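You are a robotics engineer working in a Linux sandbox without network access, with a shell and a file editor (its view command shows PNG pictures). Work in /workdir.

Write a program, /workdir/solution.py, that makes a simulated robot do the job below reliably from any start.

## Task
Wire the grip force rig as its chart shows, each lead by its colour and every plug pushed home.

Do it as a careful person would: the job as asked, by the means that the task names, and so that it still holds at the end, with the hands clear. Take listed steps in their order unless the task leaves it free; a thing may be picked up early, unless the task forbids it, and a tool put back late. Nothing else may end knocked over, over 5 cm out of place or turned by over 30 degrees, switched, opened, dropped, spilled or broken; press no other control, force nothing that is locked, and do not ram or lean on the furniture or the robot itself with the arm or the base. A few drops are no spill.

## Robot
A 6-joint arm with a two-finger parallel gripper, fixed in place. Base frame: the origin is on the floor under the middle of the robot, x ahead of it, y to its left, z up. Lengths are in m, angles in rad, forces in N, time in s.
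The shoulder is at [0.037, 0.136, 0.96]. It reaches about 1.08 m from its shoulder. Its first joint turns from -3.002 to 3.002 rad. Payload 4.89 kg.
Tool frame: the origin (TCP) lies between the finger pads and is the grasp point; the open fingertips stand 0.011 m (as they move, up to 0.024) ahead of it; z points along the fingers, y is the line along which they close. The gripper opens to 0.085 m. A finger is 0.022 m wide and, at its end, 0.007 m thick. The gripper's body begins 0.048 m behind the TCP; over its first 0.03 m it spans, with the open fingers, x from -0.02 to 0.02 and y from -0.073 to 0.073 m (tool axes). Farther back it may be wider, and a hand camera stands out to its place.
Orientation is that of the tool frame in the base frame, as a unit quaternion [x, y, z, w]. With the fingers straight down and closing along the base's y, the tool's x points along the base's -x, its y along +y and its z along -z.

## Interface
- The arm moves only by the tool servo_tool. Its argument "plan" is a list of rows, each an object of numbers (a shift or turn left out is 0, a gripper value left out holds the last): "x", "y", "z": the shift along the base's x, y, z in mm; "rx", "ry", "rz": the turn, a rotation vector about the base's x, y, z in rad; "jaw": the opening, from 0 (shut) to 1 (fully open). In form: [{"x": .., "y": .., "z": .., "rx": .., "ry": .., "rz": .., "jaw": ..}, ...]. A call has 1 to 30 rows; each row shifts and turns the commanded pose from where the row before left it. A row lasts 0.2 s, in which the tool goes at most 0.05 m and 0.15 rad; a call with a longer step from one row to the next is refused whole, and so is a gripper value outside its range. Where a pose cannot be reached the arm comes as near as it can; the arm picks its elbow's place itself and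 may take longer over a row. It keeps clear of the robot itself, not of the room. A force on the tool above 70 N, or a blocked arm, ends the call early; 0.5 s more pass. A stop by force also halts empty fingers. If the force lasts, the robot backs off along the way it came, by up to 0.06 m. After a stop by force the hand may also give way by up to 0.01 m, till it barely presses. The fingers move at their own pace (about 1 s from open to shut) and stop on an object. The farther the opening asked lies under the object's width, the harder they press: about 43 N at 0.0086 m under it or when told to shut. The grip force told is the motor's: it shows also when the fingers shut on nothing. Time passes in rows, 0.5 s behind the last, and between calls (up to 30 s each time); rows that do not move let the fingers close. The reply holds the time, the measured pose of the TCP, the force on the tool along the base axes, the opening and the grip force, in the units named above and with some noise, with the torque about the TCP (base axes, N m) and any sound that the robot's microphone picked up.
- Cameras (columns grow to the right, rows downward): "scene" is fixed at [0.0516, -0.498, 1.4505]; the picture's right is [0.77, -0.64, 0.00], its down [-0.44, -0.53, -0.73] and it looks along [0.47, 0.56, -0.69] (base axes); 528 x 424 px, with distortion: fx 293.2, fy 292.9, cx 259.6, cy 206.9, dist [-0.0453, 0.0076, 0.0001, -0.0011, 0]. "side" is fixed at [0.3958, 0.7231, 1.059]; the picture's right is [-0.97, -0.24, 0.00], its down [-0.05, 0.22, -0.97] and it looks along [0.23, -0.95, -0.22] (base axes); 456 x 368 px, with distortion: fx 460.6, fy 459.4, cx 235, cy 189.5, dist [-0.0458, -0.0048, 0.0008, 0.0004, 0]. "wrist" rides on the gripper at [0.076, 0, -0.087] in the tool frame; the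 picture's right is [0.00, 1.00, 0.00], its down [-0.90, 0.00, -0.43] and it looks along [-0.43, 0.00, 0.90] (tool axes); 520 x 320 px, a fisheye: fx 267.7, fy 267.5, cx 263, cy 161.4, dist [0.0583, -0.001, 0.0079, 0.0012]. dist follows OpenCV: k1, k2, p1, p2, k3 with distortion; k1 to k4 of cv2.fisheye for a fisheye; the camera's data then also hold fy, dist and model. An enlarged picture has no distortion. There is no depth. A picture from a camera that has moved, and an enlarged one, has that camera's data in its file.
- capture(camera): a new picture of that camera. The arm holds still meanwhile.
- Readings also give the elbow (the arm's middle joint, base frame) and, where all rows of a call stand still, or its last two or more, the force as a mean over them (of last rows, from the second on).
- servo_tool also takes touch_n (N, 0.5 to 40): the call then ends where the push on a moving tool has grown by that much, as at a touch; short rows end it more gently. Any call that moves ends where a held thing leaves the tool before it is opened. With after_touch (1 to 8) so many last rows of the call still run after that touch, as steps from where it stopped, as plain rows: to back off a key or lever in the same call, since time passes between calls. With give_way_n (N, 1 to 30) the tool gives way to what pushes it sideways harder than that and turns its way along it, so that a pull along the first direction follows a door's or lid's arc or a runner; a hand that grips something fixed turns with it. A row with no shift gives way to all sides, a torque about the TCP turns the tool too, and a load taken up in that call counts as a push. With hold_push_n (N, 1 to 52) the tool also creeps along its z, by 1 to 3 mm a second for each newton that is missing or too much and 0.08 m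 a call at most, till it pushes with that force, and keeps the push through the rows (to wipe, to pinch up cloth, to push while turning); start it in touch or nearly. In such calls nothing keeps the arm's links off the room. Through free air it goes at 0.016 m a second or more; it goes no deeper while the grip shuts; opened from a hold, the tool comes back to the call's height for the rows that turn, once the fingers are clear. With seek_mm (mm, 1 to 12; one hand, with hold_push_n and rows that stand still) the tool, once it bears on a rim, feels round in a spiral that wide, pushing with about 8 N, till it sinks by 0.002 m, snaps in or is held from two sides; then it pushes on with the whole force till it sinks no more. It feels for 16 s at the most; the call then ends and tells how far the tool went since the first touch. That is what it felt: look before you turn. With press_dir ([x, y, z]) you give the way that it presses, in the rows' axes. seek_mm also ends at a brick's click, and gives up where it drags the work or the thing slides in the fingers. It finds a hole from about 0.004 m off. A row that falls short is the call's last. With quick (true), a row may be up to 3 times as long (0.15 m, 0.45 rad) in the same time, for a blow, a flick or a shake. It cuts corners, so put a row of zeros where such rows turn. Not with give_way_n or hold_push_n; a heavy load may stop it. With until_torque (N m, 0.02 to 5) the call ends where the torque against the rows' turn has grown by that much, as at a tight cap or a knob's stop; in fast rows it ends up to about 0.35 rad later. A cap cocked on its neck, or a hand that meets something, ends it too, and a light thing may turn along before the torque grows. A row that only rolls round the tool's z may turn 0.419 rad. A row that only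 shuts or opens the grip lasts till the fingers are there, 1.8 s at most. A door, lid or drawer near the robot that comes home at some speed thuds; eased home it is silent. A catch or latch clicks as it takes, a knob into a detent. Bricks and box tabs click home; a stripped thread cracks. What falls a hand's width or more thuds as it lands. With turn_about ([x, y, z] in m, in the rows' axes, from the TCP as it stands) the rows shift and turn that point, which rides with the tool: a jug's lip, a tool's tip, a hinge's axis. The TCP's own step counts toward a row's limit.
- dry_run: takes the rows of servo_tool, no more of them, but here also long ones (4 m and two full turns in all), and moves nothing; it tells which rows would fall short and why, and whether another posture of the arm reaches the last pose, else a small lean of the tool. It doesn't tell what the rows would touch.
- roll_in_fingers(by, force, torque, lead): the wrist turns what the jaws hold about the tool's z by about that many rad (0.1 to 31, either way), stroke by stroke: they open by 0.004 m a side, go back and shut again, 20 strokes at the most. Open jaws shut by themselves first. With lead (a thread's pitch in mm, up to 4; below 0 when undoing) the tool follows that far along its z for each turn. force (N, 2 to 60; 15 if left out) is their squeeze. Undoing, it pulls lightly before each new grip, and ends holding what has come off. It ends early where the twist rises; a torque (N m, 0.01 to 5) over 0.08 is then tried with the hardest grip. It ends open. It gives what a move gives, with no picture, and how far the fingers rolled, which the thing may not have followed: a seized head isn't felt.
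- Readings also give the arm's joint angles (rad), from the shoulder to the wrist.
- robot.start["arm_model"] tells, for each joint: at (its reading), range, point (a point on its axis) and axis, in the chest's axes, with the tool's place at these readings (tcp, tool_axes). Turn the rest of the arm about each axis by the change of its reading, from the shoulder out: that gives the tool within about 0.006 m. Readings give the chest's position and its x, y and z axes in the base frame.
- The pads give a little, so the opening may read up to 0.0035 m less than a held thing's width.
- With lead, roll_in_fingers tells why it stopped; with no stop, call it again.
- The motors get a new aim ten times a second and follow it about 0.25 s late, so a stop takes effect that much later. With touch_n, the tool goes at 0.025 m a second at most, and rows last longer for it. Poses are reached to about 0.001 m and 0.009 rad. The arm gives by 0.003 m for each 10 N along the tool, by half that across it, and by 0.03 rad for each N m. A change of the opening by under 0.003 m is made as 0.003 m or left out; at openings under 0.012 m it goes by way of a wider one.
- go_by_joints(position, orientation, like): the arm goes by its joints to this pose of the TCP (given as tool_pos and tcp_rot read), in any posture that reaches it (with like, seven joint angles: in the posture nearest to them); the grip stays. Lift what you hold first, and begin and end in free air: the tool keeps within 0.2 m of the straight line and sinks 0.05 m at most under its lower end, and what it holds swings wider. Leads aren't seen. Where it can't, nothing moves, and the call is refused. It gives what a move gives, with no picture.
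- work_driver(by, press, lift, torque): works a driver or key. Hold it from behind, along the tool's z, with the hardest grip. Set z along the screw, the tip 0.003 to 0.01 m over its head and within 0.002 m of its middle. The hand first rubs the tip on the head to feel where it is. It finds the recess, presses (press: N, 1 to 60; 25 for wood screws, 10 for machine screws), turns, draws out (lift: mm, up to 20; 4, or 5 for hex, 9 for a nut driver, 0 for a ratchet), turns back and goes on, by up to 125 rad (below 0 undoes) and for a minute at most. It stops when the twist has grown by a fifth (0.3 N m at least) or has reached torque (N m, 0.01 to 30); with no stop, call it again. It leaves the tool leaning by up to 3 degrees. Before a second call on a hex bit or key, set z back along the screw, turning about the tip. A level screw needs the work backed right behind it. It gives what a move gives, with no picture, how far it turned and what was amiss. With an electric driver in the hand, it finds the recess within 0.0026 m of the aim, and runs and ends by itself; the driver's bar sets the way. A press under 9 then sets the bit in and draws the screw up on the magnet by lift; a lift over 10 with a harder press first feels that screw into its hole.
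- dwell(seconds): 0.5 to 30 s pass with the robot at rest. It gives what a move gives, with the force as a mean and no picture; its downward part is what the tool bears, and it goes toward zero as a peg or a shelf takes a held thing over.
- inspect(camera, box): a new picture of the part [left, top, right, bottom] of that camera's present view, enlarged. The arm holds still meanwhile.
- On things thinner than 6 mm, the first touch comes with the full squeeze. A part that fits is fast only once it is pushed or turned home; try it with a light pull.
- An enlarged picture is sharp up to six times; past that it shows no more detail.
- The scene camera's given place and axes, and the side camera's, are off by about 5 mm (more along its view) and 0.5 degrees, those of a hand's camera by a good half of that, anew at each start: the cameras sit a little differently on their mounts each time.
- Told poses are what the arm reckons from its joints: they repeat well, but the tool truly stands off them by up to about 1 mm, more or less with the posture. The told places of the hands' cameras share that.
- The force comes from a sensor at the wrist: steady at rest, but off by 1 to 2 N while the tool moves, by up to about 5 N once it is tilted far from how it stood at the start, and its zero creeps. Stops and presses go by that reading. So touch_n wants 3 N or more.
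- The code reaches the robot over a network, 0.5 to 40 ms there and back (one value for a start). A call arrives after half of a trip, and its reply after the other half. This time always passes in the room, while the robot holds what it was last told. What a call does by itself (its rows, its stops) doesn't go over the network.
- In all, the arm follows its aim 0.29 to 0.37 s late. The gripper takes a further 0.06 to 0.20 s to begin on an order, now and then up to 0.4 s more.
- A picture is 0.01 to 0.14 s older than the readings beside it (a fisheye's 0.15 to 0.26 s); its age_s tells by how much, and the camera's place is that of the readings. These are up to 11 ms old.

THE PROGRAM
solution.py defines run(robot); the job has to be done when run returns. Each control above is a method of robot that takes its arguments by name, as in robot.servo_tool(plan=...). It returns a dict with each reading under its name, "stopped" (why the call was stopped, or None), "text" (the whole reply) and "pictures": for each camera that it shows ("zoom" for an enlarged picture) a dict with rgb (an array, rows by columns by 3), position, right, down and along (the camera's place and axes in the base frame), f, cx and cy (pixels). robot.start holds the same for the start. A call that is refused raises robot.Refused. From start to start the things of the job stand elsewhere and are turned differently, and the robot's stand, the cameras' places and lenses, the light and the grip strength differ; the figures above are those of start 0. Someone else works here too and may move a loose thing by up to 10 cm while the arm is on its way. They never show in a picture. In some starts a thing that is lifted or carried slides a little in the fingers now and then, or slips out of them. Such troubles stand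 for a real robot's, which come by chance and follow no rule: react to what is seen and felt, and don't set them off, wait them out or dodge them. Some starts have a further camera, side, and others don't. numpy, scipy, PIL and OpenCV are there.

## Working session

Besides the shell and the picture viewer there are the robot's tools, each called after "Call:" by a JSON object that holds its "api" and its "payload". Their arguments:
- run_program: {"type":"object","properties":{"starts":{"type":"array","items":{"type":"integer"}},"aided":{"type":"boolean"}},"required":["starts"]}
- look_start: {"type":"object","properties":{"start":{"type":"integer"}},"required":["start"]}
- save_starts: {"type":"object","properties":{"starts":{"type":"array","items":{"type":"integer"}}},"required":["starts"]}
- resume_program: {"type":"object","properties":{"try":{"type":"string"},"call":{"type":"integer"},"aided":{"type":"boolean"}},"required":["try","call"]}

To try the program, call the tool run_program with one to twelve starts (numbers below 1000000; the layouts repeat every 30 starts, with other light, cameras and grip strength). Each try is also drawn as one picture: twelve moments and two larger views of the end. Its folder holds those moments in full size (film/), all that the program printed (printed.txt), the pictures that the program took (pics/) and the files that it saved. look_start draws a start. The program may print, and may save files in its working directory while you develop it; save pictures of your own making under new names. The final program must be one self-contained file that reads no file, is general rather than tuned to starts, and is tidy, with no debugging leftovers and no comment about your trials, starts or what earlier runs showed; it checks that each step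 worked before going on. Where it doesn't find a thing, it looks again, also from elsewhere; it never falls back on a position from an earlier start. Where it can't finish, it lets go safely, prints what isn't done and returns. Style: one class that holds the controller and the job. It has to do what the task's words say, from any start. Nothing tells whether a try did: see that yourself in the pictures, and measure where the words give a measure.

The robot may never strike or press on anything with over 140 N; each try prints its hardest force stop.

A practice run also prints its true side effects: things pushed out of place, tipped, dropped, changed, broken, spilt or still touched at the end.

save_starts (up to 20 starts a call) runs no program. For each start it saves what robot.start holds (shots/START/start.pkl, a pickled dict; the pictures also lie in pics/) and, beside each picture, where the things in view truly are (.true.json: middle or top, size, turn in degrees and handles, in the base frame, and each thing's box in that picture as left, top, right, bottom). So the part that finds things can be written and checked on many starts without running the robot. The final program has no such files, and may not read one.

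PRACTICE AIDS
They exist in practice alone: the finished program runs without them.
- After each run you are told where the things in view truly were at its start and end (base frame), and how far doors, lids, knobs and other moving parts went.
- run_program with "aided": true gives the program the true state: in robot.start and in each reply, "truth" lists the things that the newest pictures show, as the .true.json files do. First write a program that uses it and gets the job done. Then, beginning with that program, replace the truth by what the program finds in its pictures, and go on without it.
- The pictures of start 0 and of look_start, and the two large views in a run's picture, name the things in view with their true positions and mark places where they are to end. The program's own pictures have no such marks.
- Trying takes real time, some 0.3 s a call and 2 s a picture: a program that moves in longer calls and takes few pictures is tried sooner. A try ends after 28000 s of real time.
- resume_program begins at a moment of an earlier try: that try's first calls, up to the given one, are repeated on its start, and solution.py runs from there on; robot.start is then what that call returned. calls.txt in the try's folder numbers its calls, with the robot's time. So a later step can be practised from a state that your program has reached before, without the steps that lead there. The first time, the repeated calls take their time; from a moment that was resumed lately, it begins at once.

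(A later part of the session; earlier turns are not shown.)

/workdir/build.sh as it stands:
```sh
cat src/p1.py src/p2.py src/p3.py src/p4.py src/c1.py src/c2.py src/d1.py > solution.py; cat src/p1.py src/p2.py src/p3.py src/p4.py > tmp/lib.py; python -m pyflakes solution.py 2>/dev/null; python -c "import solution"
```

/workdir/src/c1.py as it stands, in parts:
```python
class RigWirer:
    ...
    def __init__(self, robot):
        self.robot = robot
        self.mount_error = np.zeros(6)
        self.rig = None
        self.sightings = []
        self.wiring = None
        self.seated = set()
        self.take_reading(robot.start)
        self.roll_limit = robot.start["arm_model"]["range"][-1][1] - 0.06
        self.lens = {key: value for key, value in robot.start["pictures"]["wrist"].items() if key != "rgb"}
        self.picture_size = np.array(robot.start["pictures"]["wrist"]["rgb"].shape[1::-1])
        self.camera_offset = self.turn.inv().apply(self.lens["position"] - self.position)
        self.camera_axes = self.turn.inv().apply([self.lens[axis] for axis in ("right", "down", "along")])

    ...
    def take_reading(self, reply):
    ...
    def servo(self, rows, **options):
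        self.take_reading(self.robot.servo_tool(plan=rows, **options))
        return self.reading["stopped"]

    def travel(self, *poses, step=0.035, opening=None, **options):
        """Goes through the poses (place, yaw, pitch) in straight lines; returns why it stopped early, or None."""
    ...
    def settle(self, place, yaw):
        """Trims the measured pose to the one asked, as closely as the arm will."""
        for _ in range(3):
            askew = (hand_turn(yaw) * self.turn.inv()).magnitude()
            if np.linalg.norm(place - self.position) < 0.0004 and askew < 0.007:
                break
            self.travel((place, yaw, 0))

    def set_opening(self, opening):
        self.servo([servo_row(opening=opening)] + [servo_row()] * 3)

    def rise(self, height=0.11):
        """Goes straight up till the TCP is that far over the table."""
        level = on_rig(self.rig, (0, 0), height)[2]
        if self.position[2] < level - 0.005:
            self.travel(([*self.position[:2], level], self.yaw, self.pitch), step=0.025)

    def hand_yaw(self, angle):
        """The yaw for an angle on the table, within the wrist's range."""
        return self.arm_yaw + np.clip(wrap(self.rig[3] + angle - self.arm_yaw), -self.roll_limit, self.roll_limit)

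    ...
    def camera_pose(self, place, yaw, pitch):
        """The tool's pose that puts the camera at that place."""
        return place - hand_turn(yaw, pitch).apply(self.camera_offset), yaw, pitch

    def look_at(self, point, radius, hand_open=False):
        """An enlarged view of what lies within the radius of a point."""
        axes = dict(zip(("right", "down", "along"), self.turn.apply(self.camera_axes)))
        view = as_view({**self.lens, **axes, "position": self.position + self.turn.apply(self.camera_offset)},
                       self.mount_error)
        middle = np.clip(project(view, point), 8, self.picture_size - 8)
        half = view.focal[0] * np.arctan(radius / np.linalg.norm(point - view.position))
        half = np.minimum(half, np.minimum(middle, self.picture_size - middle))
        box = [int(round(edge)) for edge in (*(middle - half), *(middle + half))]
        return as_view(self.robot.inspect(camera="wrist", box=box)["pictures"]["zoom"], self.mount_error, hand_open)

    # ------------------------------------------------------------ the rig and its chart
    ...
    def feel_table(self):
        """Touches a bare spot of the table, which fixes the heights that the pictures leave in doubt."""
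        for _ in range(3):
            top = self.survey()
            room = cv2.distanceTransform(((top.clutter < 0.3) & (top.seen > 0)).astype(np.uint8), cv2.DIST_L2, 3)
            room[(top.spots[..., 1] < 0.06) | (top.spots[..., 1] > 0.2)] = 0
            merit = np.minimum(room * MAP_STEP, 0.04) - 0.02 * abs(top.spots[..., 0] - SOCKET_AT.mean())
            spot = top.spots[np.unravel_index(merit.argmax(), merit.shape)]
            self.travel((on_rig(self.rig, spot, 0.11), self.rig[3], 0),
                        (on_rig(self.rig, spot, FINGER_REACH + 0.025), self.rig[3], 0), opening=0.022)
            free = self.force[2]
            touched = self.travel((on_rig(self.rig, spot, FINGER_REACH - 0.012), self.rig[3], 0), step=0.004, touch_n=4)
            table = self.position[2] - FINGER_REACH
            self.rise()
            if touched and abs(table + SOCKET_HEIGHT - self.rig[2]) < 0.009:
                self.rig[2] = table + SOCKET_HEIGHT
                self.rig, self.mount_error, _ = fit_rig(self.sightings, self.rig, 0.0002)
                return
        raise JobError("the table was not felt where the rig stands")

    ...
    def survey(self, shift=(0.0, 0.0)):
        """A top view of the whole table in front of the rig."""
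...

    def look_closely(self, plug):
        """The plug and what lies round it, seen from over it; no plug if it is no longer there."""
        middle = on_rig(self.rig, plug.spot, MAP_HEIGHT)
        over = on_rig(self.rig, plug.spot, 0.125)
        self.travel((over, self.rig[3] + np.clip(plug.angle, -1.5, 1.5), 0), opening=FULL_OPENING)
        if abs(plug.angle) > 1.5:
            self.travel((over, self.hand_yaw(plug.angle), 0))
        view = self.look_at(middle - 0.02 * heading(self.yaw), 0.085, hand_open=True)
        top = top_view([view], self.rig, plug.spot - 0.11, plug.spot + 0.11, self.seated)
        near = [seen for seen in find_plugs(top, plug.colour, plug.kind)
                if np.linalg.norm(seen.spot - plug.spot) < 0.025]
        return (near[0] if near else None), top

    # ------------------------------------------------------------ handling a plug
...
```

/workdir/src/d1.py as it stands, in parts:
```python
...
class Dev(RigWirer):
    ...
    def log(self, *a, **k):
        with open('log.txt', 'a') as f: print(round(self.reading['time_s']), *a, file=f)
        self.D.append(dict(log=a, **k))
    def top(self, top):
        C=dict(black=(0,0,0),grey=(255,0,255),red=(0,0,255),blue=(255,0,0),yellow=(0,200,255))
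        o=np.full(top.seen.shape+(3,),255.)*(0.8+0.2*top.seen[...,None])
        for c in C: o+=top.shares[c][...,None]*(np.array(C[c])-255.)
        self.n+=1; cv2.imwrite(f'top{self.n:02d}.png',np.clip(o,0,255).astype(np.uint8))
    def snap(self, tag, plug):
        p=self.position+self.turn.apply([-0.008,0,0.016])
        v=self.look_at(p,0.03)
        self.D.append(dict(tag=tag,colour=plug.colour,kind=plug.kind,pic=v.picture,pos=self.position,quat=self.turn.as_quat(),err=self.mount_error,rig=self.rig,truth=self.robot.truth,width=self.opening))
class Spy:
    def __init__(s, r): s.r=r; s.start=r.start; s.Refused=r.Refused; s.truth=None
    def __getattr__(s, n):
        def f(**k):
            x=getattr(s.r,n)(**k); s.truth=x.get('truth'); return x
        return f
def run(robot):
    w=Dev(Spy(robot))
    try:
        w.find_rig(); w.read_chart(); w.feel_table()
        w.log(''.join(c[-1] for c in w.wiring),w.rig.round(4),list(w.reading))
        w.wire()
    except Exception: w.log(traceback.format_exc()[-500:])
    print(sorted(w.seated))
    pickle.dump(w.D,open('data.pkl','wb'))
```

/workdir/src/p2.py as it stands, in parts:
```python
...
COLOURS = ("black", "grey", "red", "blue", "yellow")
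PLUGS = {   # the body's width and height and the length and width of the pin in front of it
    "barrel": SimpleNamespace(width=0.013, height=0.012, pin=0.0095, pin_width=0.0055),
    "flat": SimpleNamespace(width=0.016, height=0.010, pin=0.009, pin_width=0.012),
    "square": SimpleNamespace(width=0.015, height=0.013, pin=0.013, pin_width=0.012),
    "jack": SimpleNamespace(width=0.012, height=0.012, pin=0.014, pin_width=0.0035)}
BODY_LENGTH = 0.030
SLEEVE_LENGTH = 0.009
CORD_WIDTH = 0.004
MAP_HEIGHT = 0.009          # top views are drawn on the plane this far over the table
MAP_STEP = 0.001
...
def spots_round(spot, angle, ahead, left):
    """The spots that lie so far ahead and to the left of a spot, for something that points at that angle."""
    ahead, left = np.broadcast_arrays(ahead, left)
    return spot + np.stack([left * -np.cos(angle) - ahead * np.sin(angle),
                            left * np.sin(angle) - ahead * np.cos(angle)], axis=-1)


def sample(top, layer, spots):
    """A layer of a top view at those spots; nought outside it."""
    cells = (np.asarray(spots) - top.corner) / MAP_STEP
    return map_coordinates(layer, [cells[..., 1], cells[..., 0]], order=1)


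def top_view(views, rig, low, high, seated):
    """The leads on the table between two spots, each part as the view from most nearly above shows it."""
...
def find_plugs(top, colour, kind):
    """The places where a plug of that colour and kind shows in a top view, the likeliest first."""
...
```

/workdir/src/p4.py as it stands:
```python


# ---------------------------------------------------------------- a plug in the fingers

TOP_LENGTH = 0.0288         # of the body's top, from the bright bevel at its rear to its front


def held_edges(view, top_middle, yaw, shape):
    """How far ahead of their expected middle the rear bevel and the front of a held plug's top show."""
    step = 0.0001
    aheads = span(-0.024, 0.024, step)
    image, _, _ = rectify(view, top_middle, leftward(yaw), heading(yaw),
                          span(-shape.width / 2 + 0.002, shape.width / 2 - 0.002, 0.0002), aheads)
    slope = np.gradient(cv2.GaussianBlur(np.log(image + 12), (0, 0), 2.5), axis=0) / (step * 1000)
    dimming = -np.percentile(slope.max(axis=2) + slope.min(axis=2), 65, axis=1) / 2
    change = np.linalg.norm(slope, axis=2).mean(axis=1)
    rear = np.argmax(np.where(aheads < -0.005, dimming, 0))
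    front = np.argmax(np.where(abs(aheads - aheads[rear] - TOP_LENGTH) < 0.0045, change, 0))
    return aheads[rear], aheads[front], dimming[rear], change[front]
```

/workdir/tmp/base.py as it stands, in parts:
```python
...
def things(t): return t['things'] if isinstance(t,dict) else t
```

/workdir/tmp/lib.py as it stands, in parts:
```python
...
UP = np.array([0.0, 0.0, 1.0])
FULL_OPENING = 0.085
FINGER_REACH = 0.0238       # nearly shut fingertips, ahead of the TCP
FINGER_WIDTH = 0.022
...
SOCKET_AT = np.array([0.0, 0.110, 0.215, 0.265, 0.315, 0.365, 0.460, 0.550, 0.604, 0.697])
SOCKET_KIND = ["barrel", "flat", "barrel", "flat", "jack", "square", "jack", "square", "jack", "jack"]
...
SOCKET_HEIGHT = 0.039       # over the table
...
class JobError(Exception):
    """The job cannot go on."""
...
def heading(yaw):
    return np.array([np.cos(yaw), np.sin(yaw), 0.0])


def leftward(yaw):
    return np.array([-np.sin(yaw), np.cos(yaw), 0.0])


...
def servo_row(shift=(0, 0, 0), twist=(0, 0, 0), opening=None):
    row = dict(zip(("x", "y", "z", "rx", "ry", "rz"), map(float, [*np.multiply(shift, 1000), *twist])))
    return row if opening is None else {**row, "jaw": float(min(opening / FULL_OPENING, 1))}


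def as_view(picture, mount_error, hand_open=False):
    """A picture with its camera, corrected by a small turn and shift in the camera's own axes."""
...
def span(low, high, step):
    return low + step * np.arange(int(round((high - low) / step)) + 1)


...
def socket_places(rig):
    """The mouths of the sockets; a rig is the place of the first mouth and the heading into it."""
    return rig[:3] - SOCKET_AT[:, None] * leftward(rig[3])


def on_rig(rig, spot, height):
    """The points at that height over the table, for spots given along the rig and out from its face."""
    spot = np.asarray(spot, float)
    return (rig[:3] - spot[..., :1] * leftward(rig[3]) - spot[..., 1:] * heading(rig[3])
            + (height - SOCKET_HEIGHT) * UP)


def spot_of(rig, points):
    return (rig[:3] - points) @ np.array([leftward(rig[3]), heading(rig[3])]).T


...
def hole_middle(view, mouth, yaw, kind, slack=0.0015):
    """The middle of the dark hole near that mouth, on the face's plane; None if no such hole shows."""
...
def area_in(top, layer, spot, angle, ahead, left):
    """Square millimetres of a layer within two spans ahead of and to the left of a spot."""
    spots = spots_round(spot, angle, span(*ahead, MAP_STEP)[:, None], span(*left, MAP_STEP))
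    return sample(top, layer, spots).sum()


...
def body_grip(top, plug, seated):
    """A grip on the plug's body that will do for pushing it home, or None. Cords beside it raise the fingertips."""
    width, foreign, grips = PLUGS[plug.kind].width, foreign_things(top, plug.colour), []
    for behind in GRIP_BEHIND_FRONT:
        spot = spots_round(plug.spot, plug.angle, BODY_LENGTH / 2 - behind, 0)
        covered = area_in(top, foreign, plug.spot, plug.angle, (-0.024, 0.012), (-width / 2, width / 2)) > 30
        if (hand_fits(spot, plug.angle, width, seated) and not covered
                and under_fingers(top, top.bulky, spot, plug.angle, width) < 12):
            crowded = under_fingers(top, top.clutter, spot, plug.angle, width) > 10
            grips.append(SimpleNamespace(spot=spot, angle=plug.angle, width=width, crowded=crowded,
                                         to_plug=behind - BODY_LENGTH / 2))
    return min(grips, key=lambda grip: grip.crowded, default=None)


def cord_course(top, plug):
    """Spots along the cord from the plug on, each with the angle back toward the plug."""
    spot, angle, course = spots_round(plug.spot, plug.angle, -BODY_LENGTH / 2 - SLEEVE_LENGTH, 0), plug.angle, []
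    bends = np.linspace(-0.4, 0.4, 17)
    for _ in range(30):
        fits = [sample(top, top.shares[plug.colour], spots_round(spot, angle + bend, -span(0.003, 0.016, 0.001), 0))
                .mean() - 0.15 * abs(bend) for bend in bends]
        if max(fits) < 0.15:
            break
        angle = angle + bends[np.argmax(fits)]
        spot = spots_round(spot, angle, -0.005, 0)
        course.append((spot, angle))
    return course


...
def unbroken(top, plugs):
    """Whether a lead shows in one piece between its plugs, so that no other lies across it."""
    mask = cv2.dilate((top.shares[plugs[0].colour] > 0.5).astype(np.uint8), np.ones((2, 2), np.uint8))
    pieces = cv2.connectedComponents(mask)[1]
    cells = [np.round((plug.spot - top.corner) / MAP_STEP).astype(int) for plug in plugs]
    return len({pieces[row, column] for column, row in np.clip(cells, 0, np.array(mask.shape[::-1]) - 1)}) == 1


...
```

```bash
cd /workdir && cat > src/p3.py <<'E'


# ---------------------------------------------------------------- where to take hold and where to lay down

GRIP_BEHIND_FRONT = (0.0205, 0.019, 0.0225, 0.0245)     # grips that keep the hand off the boxes as a plug goes home
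GRIP_PLAY = 0.008           # how much wider than a thing the fingers come down
CARRY_HEIGHT = 0.085        # of the TCP over the table
CLEAR_HEIGHT = 0.11


def area_in(top, layer, spot, angle, ahead, left):
    """Square millimetres of a layer within two spans ahead of and to the left of a spot."""
    spots = spots_round(spot, angle, span(*ahead, MAP_STEP)[:, None], span(*left, MAP_STEP))
    return sample(top, layer, spots).sum()


def under_fingers(top, layer, spot, angle, width, run_up=0.0):
    inner, outer = width / 2 + 0.002, (width + GRIP_PLAY) / 2 + 0.008
    length = (-FINGER_WIDTH / 2 - 0.001 - run_up, FINGER_WIDTH / 2 + 0.001)
    return max(area_in(top, layer, spot, angle, length, side) for side in ((inner, outer), (-outer, -inner)))


def things_of(top, colours):
    return np.maximum.reduce([np.zeros_like(top.seen)] + [top.things[colour] for colour in colours])


def hand_fits(spot, angle, width, seated):
    """Whether the hand can stand on that spot clear of the boxes and of the plugs in their sockets."""
    half = (width + GRIP_PLAY) / 2
    for deep, wide, plug_out in ((0.022, half + 0.027, BODY_LENGTH + SLEEVE_LENGTH), (0.017, half + 0.043, BODY_LENGTH)):
        hand = spots_round(spot, angle, span(-deep, deep, 0.002)[:, None], span(-wide, wide, 0.002)).reshape(-1, 2)
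        by_plug = (abs(hand[:, :1] - SOCKET_AT[list(seated)]) < 0.01).any(axis=1)
        if np.any(hand[:, 1] < np.where(by_plug, plug_out + 0.002, 0.002)):
            return False
    return True


def run_up_to(top, hanging, spot, angle, width, seated):
    """How far behind a spot the fingers must come down to slide in under hanging cords; None if they cannot."""
    half = (width + GRIP_PLAY) / 2 + 0.009
    for run_up in span(0, 0.08, 0.005):
        landing = spots_round(spot, angle, -run_up, 0)
        if not hand_fits(landing, angle, width, seated) or under_fingers(top, top.bulky, spot, angle, width, run_up) > 12:
            return None
        if area_in(top, hanging, landing, angle, (-0.015, 0.016), (-half, half)) < 12:
            return run_up
    return None


def body_grip(top, plug, seated, hung):
    """A grip on the plug's body that will do for pushing it home, or None.

    Cords of the hung colours hang in the air from their sockets; the others lie on the table.
    """
    width, others = PLUGS[plug.kind].width, set(COLOURS) - {plug.colour}
    hanging, lying = things_of(top, others & hung), things_of(top, others - hung)
    if area_in(top, lying, plug.spot, plug.angle, (-0.018, 0.012), (0.001 - width / 2, width / 2 - 0.001)) > 30:
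        return None
    lying, grips = np.maximum(lying, top.things[plug.colour]), []
    for behind in GRIP_BEHIND_FRONT:
        spot = spots_round(plug.spot, plug.angle, BODY_LENGTH / 2 - behind, 0)
        run_up = run_up_to(top, hanging, spot, plug.angle, width, seated)
        if run_up is not None:
            beneath = run_up > 0 or area_in(top, hanging, spot, plug.angle, (0, 0.034), (-0.008, 0.008)) > 12
            grips.append(SimpleNamespace(spot=spot, angle=plug.angle, width=width, to_plug=behind - BODY_LENGTH / 2,
                                         crowded=under_fingers(top, lying, spot, plug.angle, width) > 10,
                                         run_up=run_up, back_out=run_up + 0.028 if beneath else 0.0))
    return min(grips, key=lambda grip: (grip.crowded, grip.run_up > 0), default=None)


def cord_course(top, plug):
    """Spots along the cord from the plug on, each with the angle back toward the plug."""
    spot, angle, course = spots_round(plug.spot, plug.angle, -BODY_LENGTH / 2 - SLEEVE_LENGTH, 0), plug.angle, []
    bends = np.linspace(-0.4, 0.4, 17)
    for _ in range(30):
        fits = [sample(top, top.shares[plug.colour], spots_round(spot, angle + bend, -span(0.003, 0.016, 0.001), 0))
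                .mean() - 0.15 * abs(bend) for bend in bends]
        if max(fits) < 0.15:
            break
        angle = angle + bends[np.argmax(fits)]
        spot = spots_round(spot, angle, -0.005, 0)
        course.append((spot, angle))
    return course


def cord_grips(top, plug, seated):
    """Free places on the cord by which the plug can be drawn out, the nearest to it first."""
    foreign, grips = things_of(top, set(COLOURS) - {plug.colour}), []
    for spot, angle in cord_course(top, plug)[2:]:
        on_cord = area_in(top, top.shares[plug.colour], spot, angle, (-0.008, 0.008), (-0.002, 0.002)) > 40
        in_the_way = (under_fingers(top, top.clutter, spot, angle, CORD_WIDTH + 0.002)
                      + area_in(top, foreign, spot, angle, (-0.013, 0.013), (-0.005, 0.005)))
        if on_cord and in_the_way < 12 and hand_fits(spot, angle, CORD_WIDTH, seated):
            grips.append(SimpleNamespace(spot=spot, angle=angle, width=CORD_WIDTH, crowded=False, run_up=0.0,
                                         back_out=0.025, to_plug=np.linalg.norm(plug.spot - spot)))
    return grips


def free_spot(top, plug, anchors):
    """An open spot near a plug to lay it on, within its cord's reach of the anchors."""
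    mess = np.maximum(things_of(top, set(COLOURS) - {plug.colour}), 0.2 * top.things[plug.colour])
    mess = cv2.blur(np.maximum(mess, 1 - top.seen), (60, 84))
    way = top.spots - plug.spot
    cost = np.sqrt(np.maximum(mess, 0)) + np.linalg.norm(way, axis=-1) + 2 * np.maximum(0.03 - way[..., 1], 0)
    cost += (top.spots[..., 1] < 0.095) | (top.spots[..., 1] > 0.2)
    for anchor in anchors:
        cost += np.linalg.norm(top.spots - anchor, axis=-1) > 0.23
    return top.spots[np.unravel_index(cost.argmin(), cost.shape)]


def unbroken(top, plugs):
    """Whether a lead shows in one piece between its plugs, so that no other lies across it."""
    mask = cv2.dilate((top.shares[plugs[0].colour] > 0.5).astype(np.uint8), np.ones((2, 2), np.uint8))
    pieces = cv2.connectedComponents(mask)[1]
    cells = [np.round((plug.spot - top.corner) / MAP_STEP).astype(int) for plug in plugs]
    return len({pieces[row, column] for column, row in np.clip(cells, 0, np.array(mask.shape[::-1]) - 1)}) == 1
E
python - <<'E'
s=open('/workdir/src/p4.py').read()
s=s.replace("0.0288","0.0285")
open('/workdir/src/p4.py','w').write(s)
s=open('/workdir/src/p2.py').read()
s=s.replace("width=0.016,","width=0.017,").replace("CORD_WIDTH = 0.004","CORD_WIDTH = 0.005")
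open('/workdir/src/p2.py','w').write(s)
c=open('/workdir/src/c1.py').read()
c=c[:c.index("    def look_closely")]
c=c.replace("def rise(self, height=0.11):","def rise(self, height=CLEAR_HEIGHT):").replace("spot, 0.11)","spot, CLEAR_HEIGHT)").replace("            free = self.force[2]\n","")
c=c.replace('''        return as_view(self.robot.inspect(camera="wrist", box=box)["pictures"]["zoom"], self.mount_error, hand_open)
''','''        self.take_reading(self.robot.inspect(camera="wrist", box=box))
        return as_view(self.reading["pictures"]["zoom"], self.mount_error, hand_open)
''')
c=c.replace("        self.seated = set()\n","        self.seated = set()\n        self.setbacks = dict.fromkeys(COLOURS, 0)\n")
c+='''    def look_closely(self, plug):
        """The plug and what lies round it, seen from straight over it; no plug if it is no longer there."""
        behind = spots_round(plug.spot, plug.angle, -0.02, 0)
        eye = on_rig(self.rig, behind, 0.215)
        self.travel(self.camera_pose(eye, self.rig[3] + np.clip(plug.angle, -1.5, 1.5), -0.12), opening=FULL_OPENING)
        if abs(plug.angle) > 1.5:
            self.travel(self.camera_pose(eye, self.hand_yaw(plug.angle), -0.12))
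        view = self.look_at(on_rig(self.rig, spots_round(behind, plug.angle, 0.012, 0), 0), 0.085, hand_open=True)
        top = top_view([view], self.rig, behind - 0.11, behind + 0.11, self.seated)
        near = [seen for seen in find_plugs(top, plug.colour, plug.kind)
                if np.linalg.norm(seen.spot - plug.spot) < 0.025]
        return (near[0] if near else None), top
'''
open('/workdir/src/c1.py','w').write(c)
E
cat > src/c2.py <<'E'

    # ------------------------------------------------------------ handling a plug

    def take_hold(self, grip):
        """Comes down round a plug or cord and shuts the fingers; False if they met something or hold amiss."""
        yaw, landing = self.hand_yaw(grip.angle), spots_round(grip.spot, grip.angle, -grip.run_up, 0)
        over_cords, over_table = FINGER_REACH + 0.005, FINGER_REACH + 0.0015
        ready = on_rig(self.rig, landing, FINGER_REACH + 0.05)
        self.travel((on_rig(self.rig, landing, CLEAR_HEIGHT), yaw, 0), opening=grip.width + GRIP_PLAY)
        self.travel((ready, yaw, 0), step=0.02)
        self.settle(ready, yaw)
        way = [(landing, over_cords), (grip.spot, over_cords)] if grip.run_up else []
        way.append((grip.spot, over_cords if grip.crowded else over_table))
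        if self.travel(*[(on_rig(self.rig, *stop), yaw, 0) for stop in way], step=0.005, touch_n=4):
            short = self.position - on_rig(self.rig, grip.spot, over_table)
            if short[2] > 0.0045 or np.linalg.norm(short[:2]) > 0.003:
                return False
            self.travel((self.position + 0.0007 * UP, yaw, 0))
        self.set_opening(0)
        return -0.003 < self.opening - grip.width < 0.0018

    def let_go(self):
        self.set_opening(self.opening + GRIP_PLAY + 0.002)
        self.rise()

    def draw_out(self, grip):
        """Draws what is held backward from under whatever crosses it; returns why it stopped early, or None."""
        if not grip.back_out:
            return None
        lifted = self.position + 0.004 * UP
        end = spots_round(grip.spot, grip.angle, -grip.back_out, 0)
        if not hand_fits(end, grip.angle, grip.width, self.seated):
            return None
        return self.travel((lifted, self.yaw, 0), (lifted - grip.back_out * heading(self.yaw), self.yaw, 0),
                           step=0.005, touch_n=5)

    def lay_down(self, grip, spot):
        """Takes what is held to a spot and leaves the plug there, pointing at the rig."""
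        low = on_rig(self.rig, spots_round(spot, 0, -grip.to_plug, 0), FINGER_REACH + 0.002)
        level = max(self.position[2], low[2] + 0.016)
        self.travel(([*self.position[:2], level], self.yaw, 0), ([*low[:2], level], self.yaw, 0),
                    ([*low[:2], level], self.rig[3], 0), step=0.005, touch_n=6)
        if self.opening > 0.002 and hand_fits(spot_of(self.rig, self.position), self.yaw - self.rig[3], grip.width,
                                              self.seated):
            self.travel(([*self.position[:2], low[2]], self.yaw, 0), step=0.005, touch_n=4)
        self.let_go()

    def plug_in_view(self, shape, front, below):
        """Where a plug shows, expected with its front so far ahead of the TCP and its axis so far below it.

        Returns how far ahead its front is, and by how much its top looks too long: a sign of tilt or of height.
        """
        in_hand = np.array([BODY_LENGTH / 2 - front, 0, below - shape.height / 2])
        view = self.look_at(self.position + self.turn.apply(in_hand), 0.03)
        rear, fore, s1, s2 = held_edges(view, self.position + self.turn.apply(in_hand), self.yaw, shape)
        self.note(view, shape, front, below, rear, fore, s1, s2)
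        return front + rear + TOP_LENGTH - BODY_LENGTH / 2, fore - rear - TOP_LENGTH

    def carry_in(self, grip, socket):
        """Carries the held plug to its socket and pushes it home; False if it is not home, held or not."""
        kind, yaw = SOCKET_KIND[socket], self.rig[3]
        shape, ahead, mouth = PLUGS[kind], heading(yaw), socket_places(self.rig)[socket]
        below = self.position[2] - on_rig(self.rig, (0, 0), shape.height / 2)[2]
        front, askew = self.plug_in_view(shape, grip.to_plug + BODY_LENGTH / 2, below)
        if self.draw_out(grip) or abs(askew) > 0.0009 or not 0.017 < front < 0.03:
            self.log('askew', askew, front, self.reading['stopped'])
            return False
        home = mouth - front * ahead + below * UP
        stand_off = home - (shape.pin + 0.016) * ahead
        level = on_rig(self.rig, (0, 0), CARRY_HEIGHT)[2]
        way_in = [*(stand_off - 0.015 * ahead)[:2], level]
        if self.travel(([*self.position[:2], level], self.yaw, 0), (way_in, yaw, 0), (stand_off, yaw, 0),
                       step=0.005, touch_n=6):
            self.log('carry stop', self.opening, self.force, self.reading['text'][-150:])
            return False
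        self.settle(stand_off, yaw)
        slip = self.plug_in_view(shape, front, below)[0] - front
        if abs(slip) > 0.0012:
            self.log('slip', slip)
            return False
        hole = hole_middle(self.look_at(mouth, 0.025), mouth, yaw, kind, 0.0025)
        self.log('hole', None if hole is None else ((hole - mouth) * 1000).round(1))
        if hole is not None:
            home += leftward(yaw) * ((hole - mouth) @ leftward(yaw))
        self.settle(home - (shape.pin + 0.003) * ahead, yaw)
        return self.push_home(shape, home)

    def push_home(self, shape, home):
        """Pushes the held plug on till it has snapped in and stopped; draws it back if it will not go."""
        ahead = heading(self.rig[3])
        self.servo([servo_row()] * 3)
        start, rest = self.position, self.force
        self.servo([servo_row(0.002 * ahead)] * 8, touch_n=5)
        snapped, sought, gap, L = False, False, np.inf, []
        for _ in range(30):
            self.servo([servo_row(0.002 * ahead)] + [servo_row()] * 2)
            last_gap, gap, push = gap, (home - self.position) @ ahead, (rest - self.force) @ ahead
            snapped |= "snap" in self.reading["text"]
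            L.append(f'{gap*1000:.1f}/{push:.0f}' + '!' * ("snap" in self.reading["text"]))
            if push > MOST_PUSH or gap < -0.006 or (snapped and last_gap - gap < 0.0004):
                break
            if gap > shape.pin - 0.002 and push > 12:
                if sought:
                    break
                sought = True
                self.ease_off(rest)
                self.servo([servo_row()] * 2, hold_push_n=12, seek_mm=4, press_dir=ahead.tolist())
                snapped |= "snap" in self.reading["text"]
                L.append('seek ' + self.reading['text'][-250:])
        self.log('push', ' '.join(L), (self.force - rest).round(), round(self.pitch, 3))
        self.ease_off(rest)
        if gap < (0.003 if snapped else 0.0):
            return True
        self.travel((self.position - (shape.pin + 0.012 - gap) * ahead, self.yaw, 0), step=0.003)
        return False

    def ease_off(self, rest):
        """Lets the push on a plug die away."""
        ahead = heading(self.rig[3])
        for _ in range(5):
            push = (rest - self.force) @ ahead
            if push < 3:
                break
            self.servo([servo_row(-(push - 1) / ARM_STIFFNESS * ahead)] + [servo_row()] * 2)

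    def standing_out(self, socket):
        """How far the plug in a socket stands out from home, seen from over it; None if no plug shows there."""
        shape, yaw = PLUGS[SOCKET_KIND[socket]], self.rig[3]
        below = CLEAR_HEIGHT - SOCKET_HEIGHT
        self.travel((on_rig(self.rig, (SOCKET_AT[socket], 0.02), CLEAR_HEIGHT), yaw, 0), opening=0.05)
        front, askew = self.plug_in_view(shape, 0.02, below)
        self.log('out', socket, round((0.02 - front) * 1000, 1), round(askew * 1000, 1))
        return 0.02 - front

    # ------------------------------------------------------------ the job

    def sockets_of(self, colour):
        return [socket for socket, wired in enumerate(self.wiring) if wired == colour]

    def hung(self):
        return {self.wiring[socket] for socket in self.seated}

    def next_move(self, top):
        """The loose plug to take next, and its socket.

        A lead that is begun is finished first; then come leads that lie on top, and those close to the rig.
        """
        moves = []
        for colour in COLOURS:
            sockets = [socket for socket in self.sockets_of(colour) if socket not in self.seated]
            plugs = find_plugs(top, colour, SOCKET_KIND[sockets[0]])[:len(sockets)] if sockets else []
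            if not plugs or len(plugs) < len(sockets):
                continue
            plugs.sort(key=lambda plug: plug.spot[0])
            blocked = [body_grip(top, plug, self.seated, self.hung()) is None for plug in plugs]
            near_rig = [plug.spot[1] < 0.065 for plug in plugs]
            rank = (5 * len(sockets) + 3 * (self.setbacks[colour] // 3) + (not unbroken(top, plugs))
                    + 2 * sum(np.greater(blocked, near_rig)) - 1.5 * any(near_rig) + 0.01 * sockets[0])
            for plug, socket, hard, near in zip(plugs, sockets, blocked, near_rig):
                way = np.linalg.norm(plug.spot - (SOCKET_AT[socket], 0.03))
                moves.append((rank, not near, hard, way, plug, socket))
        return min(moves, key=lambda move: move[:4])[4:] if moves else (None, None)

    def work_on(self, table, plug, socket):
        """One go at a plug: puts it home if it can be taken as it lies, else lays it where it can."""
        anchors = [(SOCKET_AT[end], 0.04) for end in self.sockets_of(plug.colour) if end in self.seated]
        plug, top = self.look_closely(plug)
        if plug is None:
            self.log('gone')
            return False
        setbacks = self.setbacks[plug.colour]
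        grip = body_grip(top, plug, self.seated, self.hung())
        self.log('plug', plug.colour, socket, plug.spot.round(3), round(np.degrees(plug.angle)), round(plug.score, 2), grip and (int(grip.crowded), int(grip.run_up*1000), int(grip.back_out*1000)))
        self.top(top)
        on_cord = cord_grips(top, plug, self.seated) or cord_grips(table, plug, self.seated)
        if on_cord and (grip is None or setbacks % 3 == 2):
            grip = on_cord[min(3 * (setbacks // 2), len(on_cord) - 1)]
            self.log('cord', round(grip.to_plug, 3))
        if grip is None:
            return False
        if not self.take_hold(grip):
            self.log('missed', self.opening, self.position, self.reading['stopped'])
            self.let_go()
            return False
        if grip.width == CORD_WIDTH:
            self.draw_out(grip)
        elif self.carry_in(grip, socket):
            self.let_go()
            self.standing_out(socket)
            return True
        spot = free_spot(table, plug, anchors)
        self.log('lay', spot.round(3))
        self.lay_down(grip, spot)
        return False

    def wire(self):
        for _ in range(20):
            if len(self.seated) == len(SOCKET_AT):
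                break
            table = self.survey()
            self.top(table)
            plug, socket = self.next_move(table)
            if plug is None:
                raise JobError('no plug')
            if self.work_on(table, plug, socket):
                self.seated.add(socket)
                self.setbacks[plug.colour] = 0
            else:
                self.setbacks[plug.colour] += 1
        self.rise(0.2)
E
cat >> src/p4.py <<'E'
E
python - <<'E'
s=open('/workdir/src/p4.py').read()
s=s.replace("to its front\n","to its front\nMOST_PUSH = 52.0\nARM_STIFFNESS = 3300.0      # N for each m, along the push\n")
open('/workdir/src/p4.py','w').write(s)
d=open('/workdir/src/d1.py').read()
a=d.index("    def snap");b=d.index("class Spy")
d=d[:a]+'''    def note(self, view, shape, front, below, rear, fore, s1, s2):
        T=[t for t in (self.robot.truth or []) if 'plug' in t['name']]
        t=min(T,key=lambda t:np.linalg.norm(t['centre']-self.position)) if T else None
        e=t and (self.turn.inv().apply(t['centre']-self.position)*1000).round(1).tolist()+[t['tilt']]
        self.log(f'  see {front*1e3:.1f} {below*1e3:.1f}: {rear*1e3:.1f} L{(fore-rear)*1e3:.1f} {s1:.1f} {s2:.1f}',e)
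        self.D.append(dict(pic=view.picture,shape=shape,front=front,below=below,pos=self.position,quat=self.turn.as_quat(),err=self.mount_error,rig=self.rig,truth=t,time=self.reading['time_s']))
'''+d[b:]
d=d.replace(",list(w.reading)","").replace("f'top{self.n:02d}.png'","f\"top{round(self.reading['time_s']):04d}.png\"")
open('/workdir/src/d1.py','w').write(d)
E
sh build.sh
```

```text
(no output)
```

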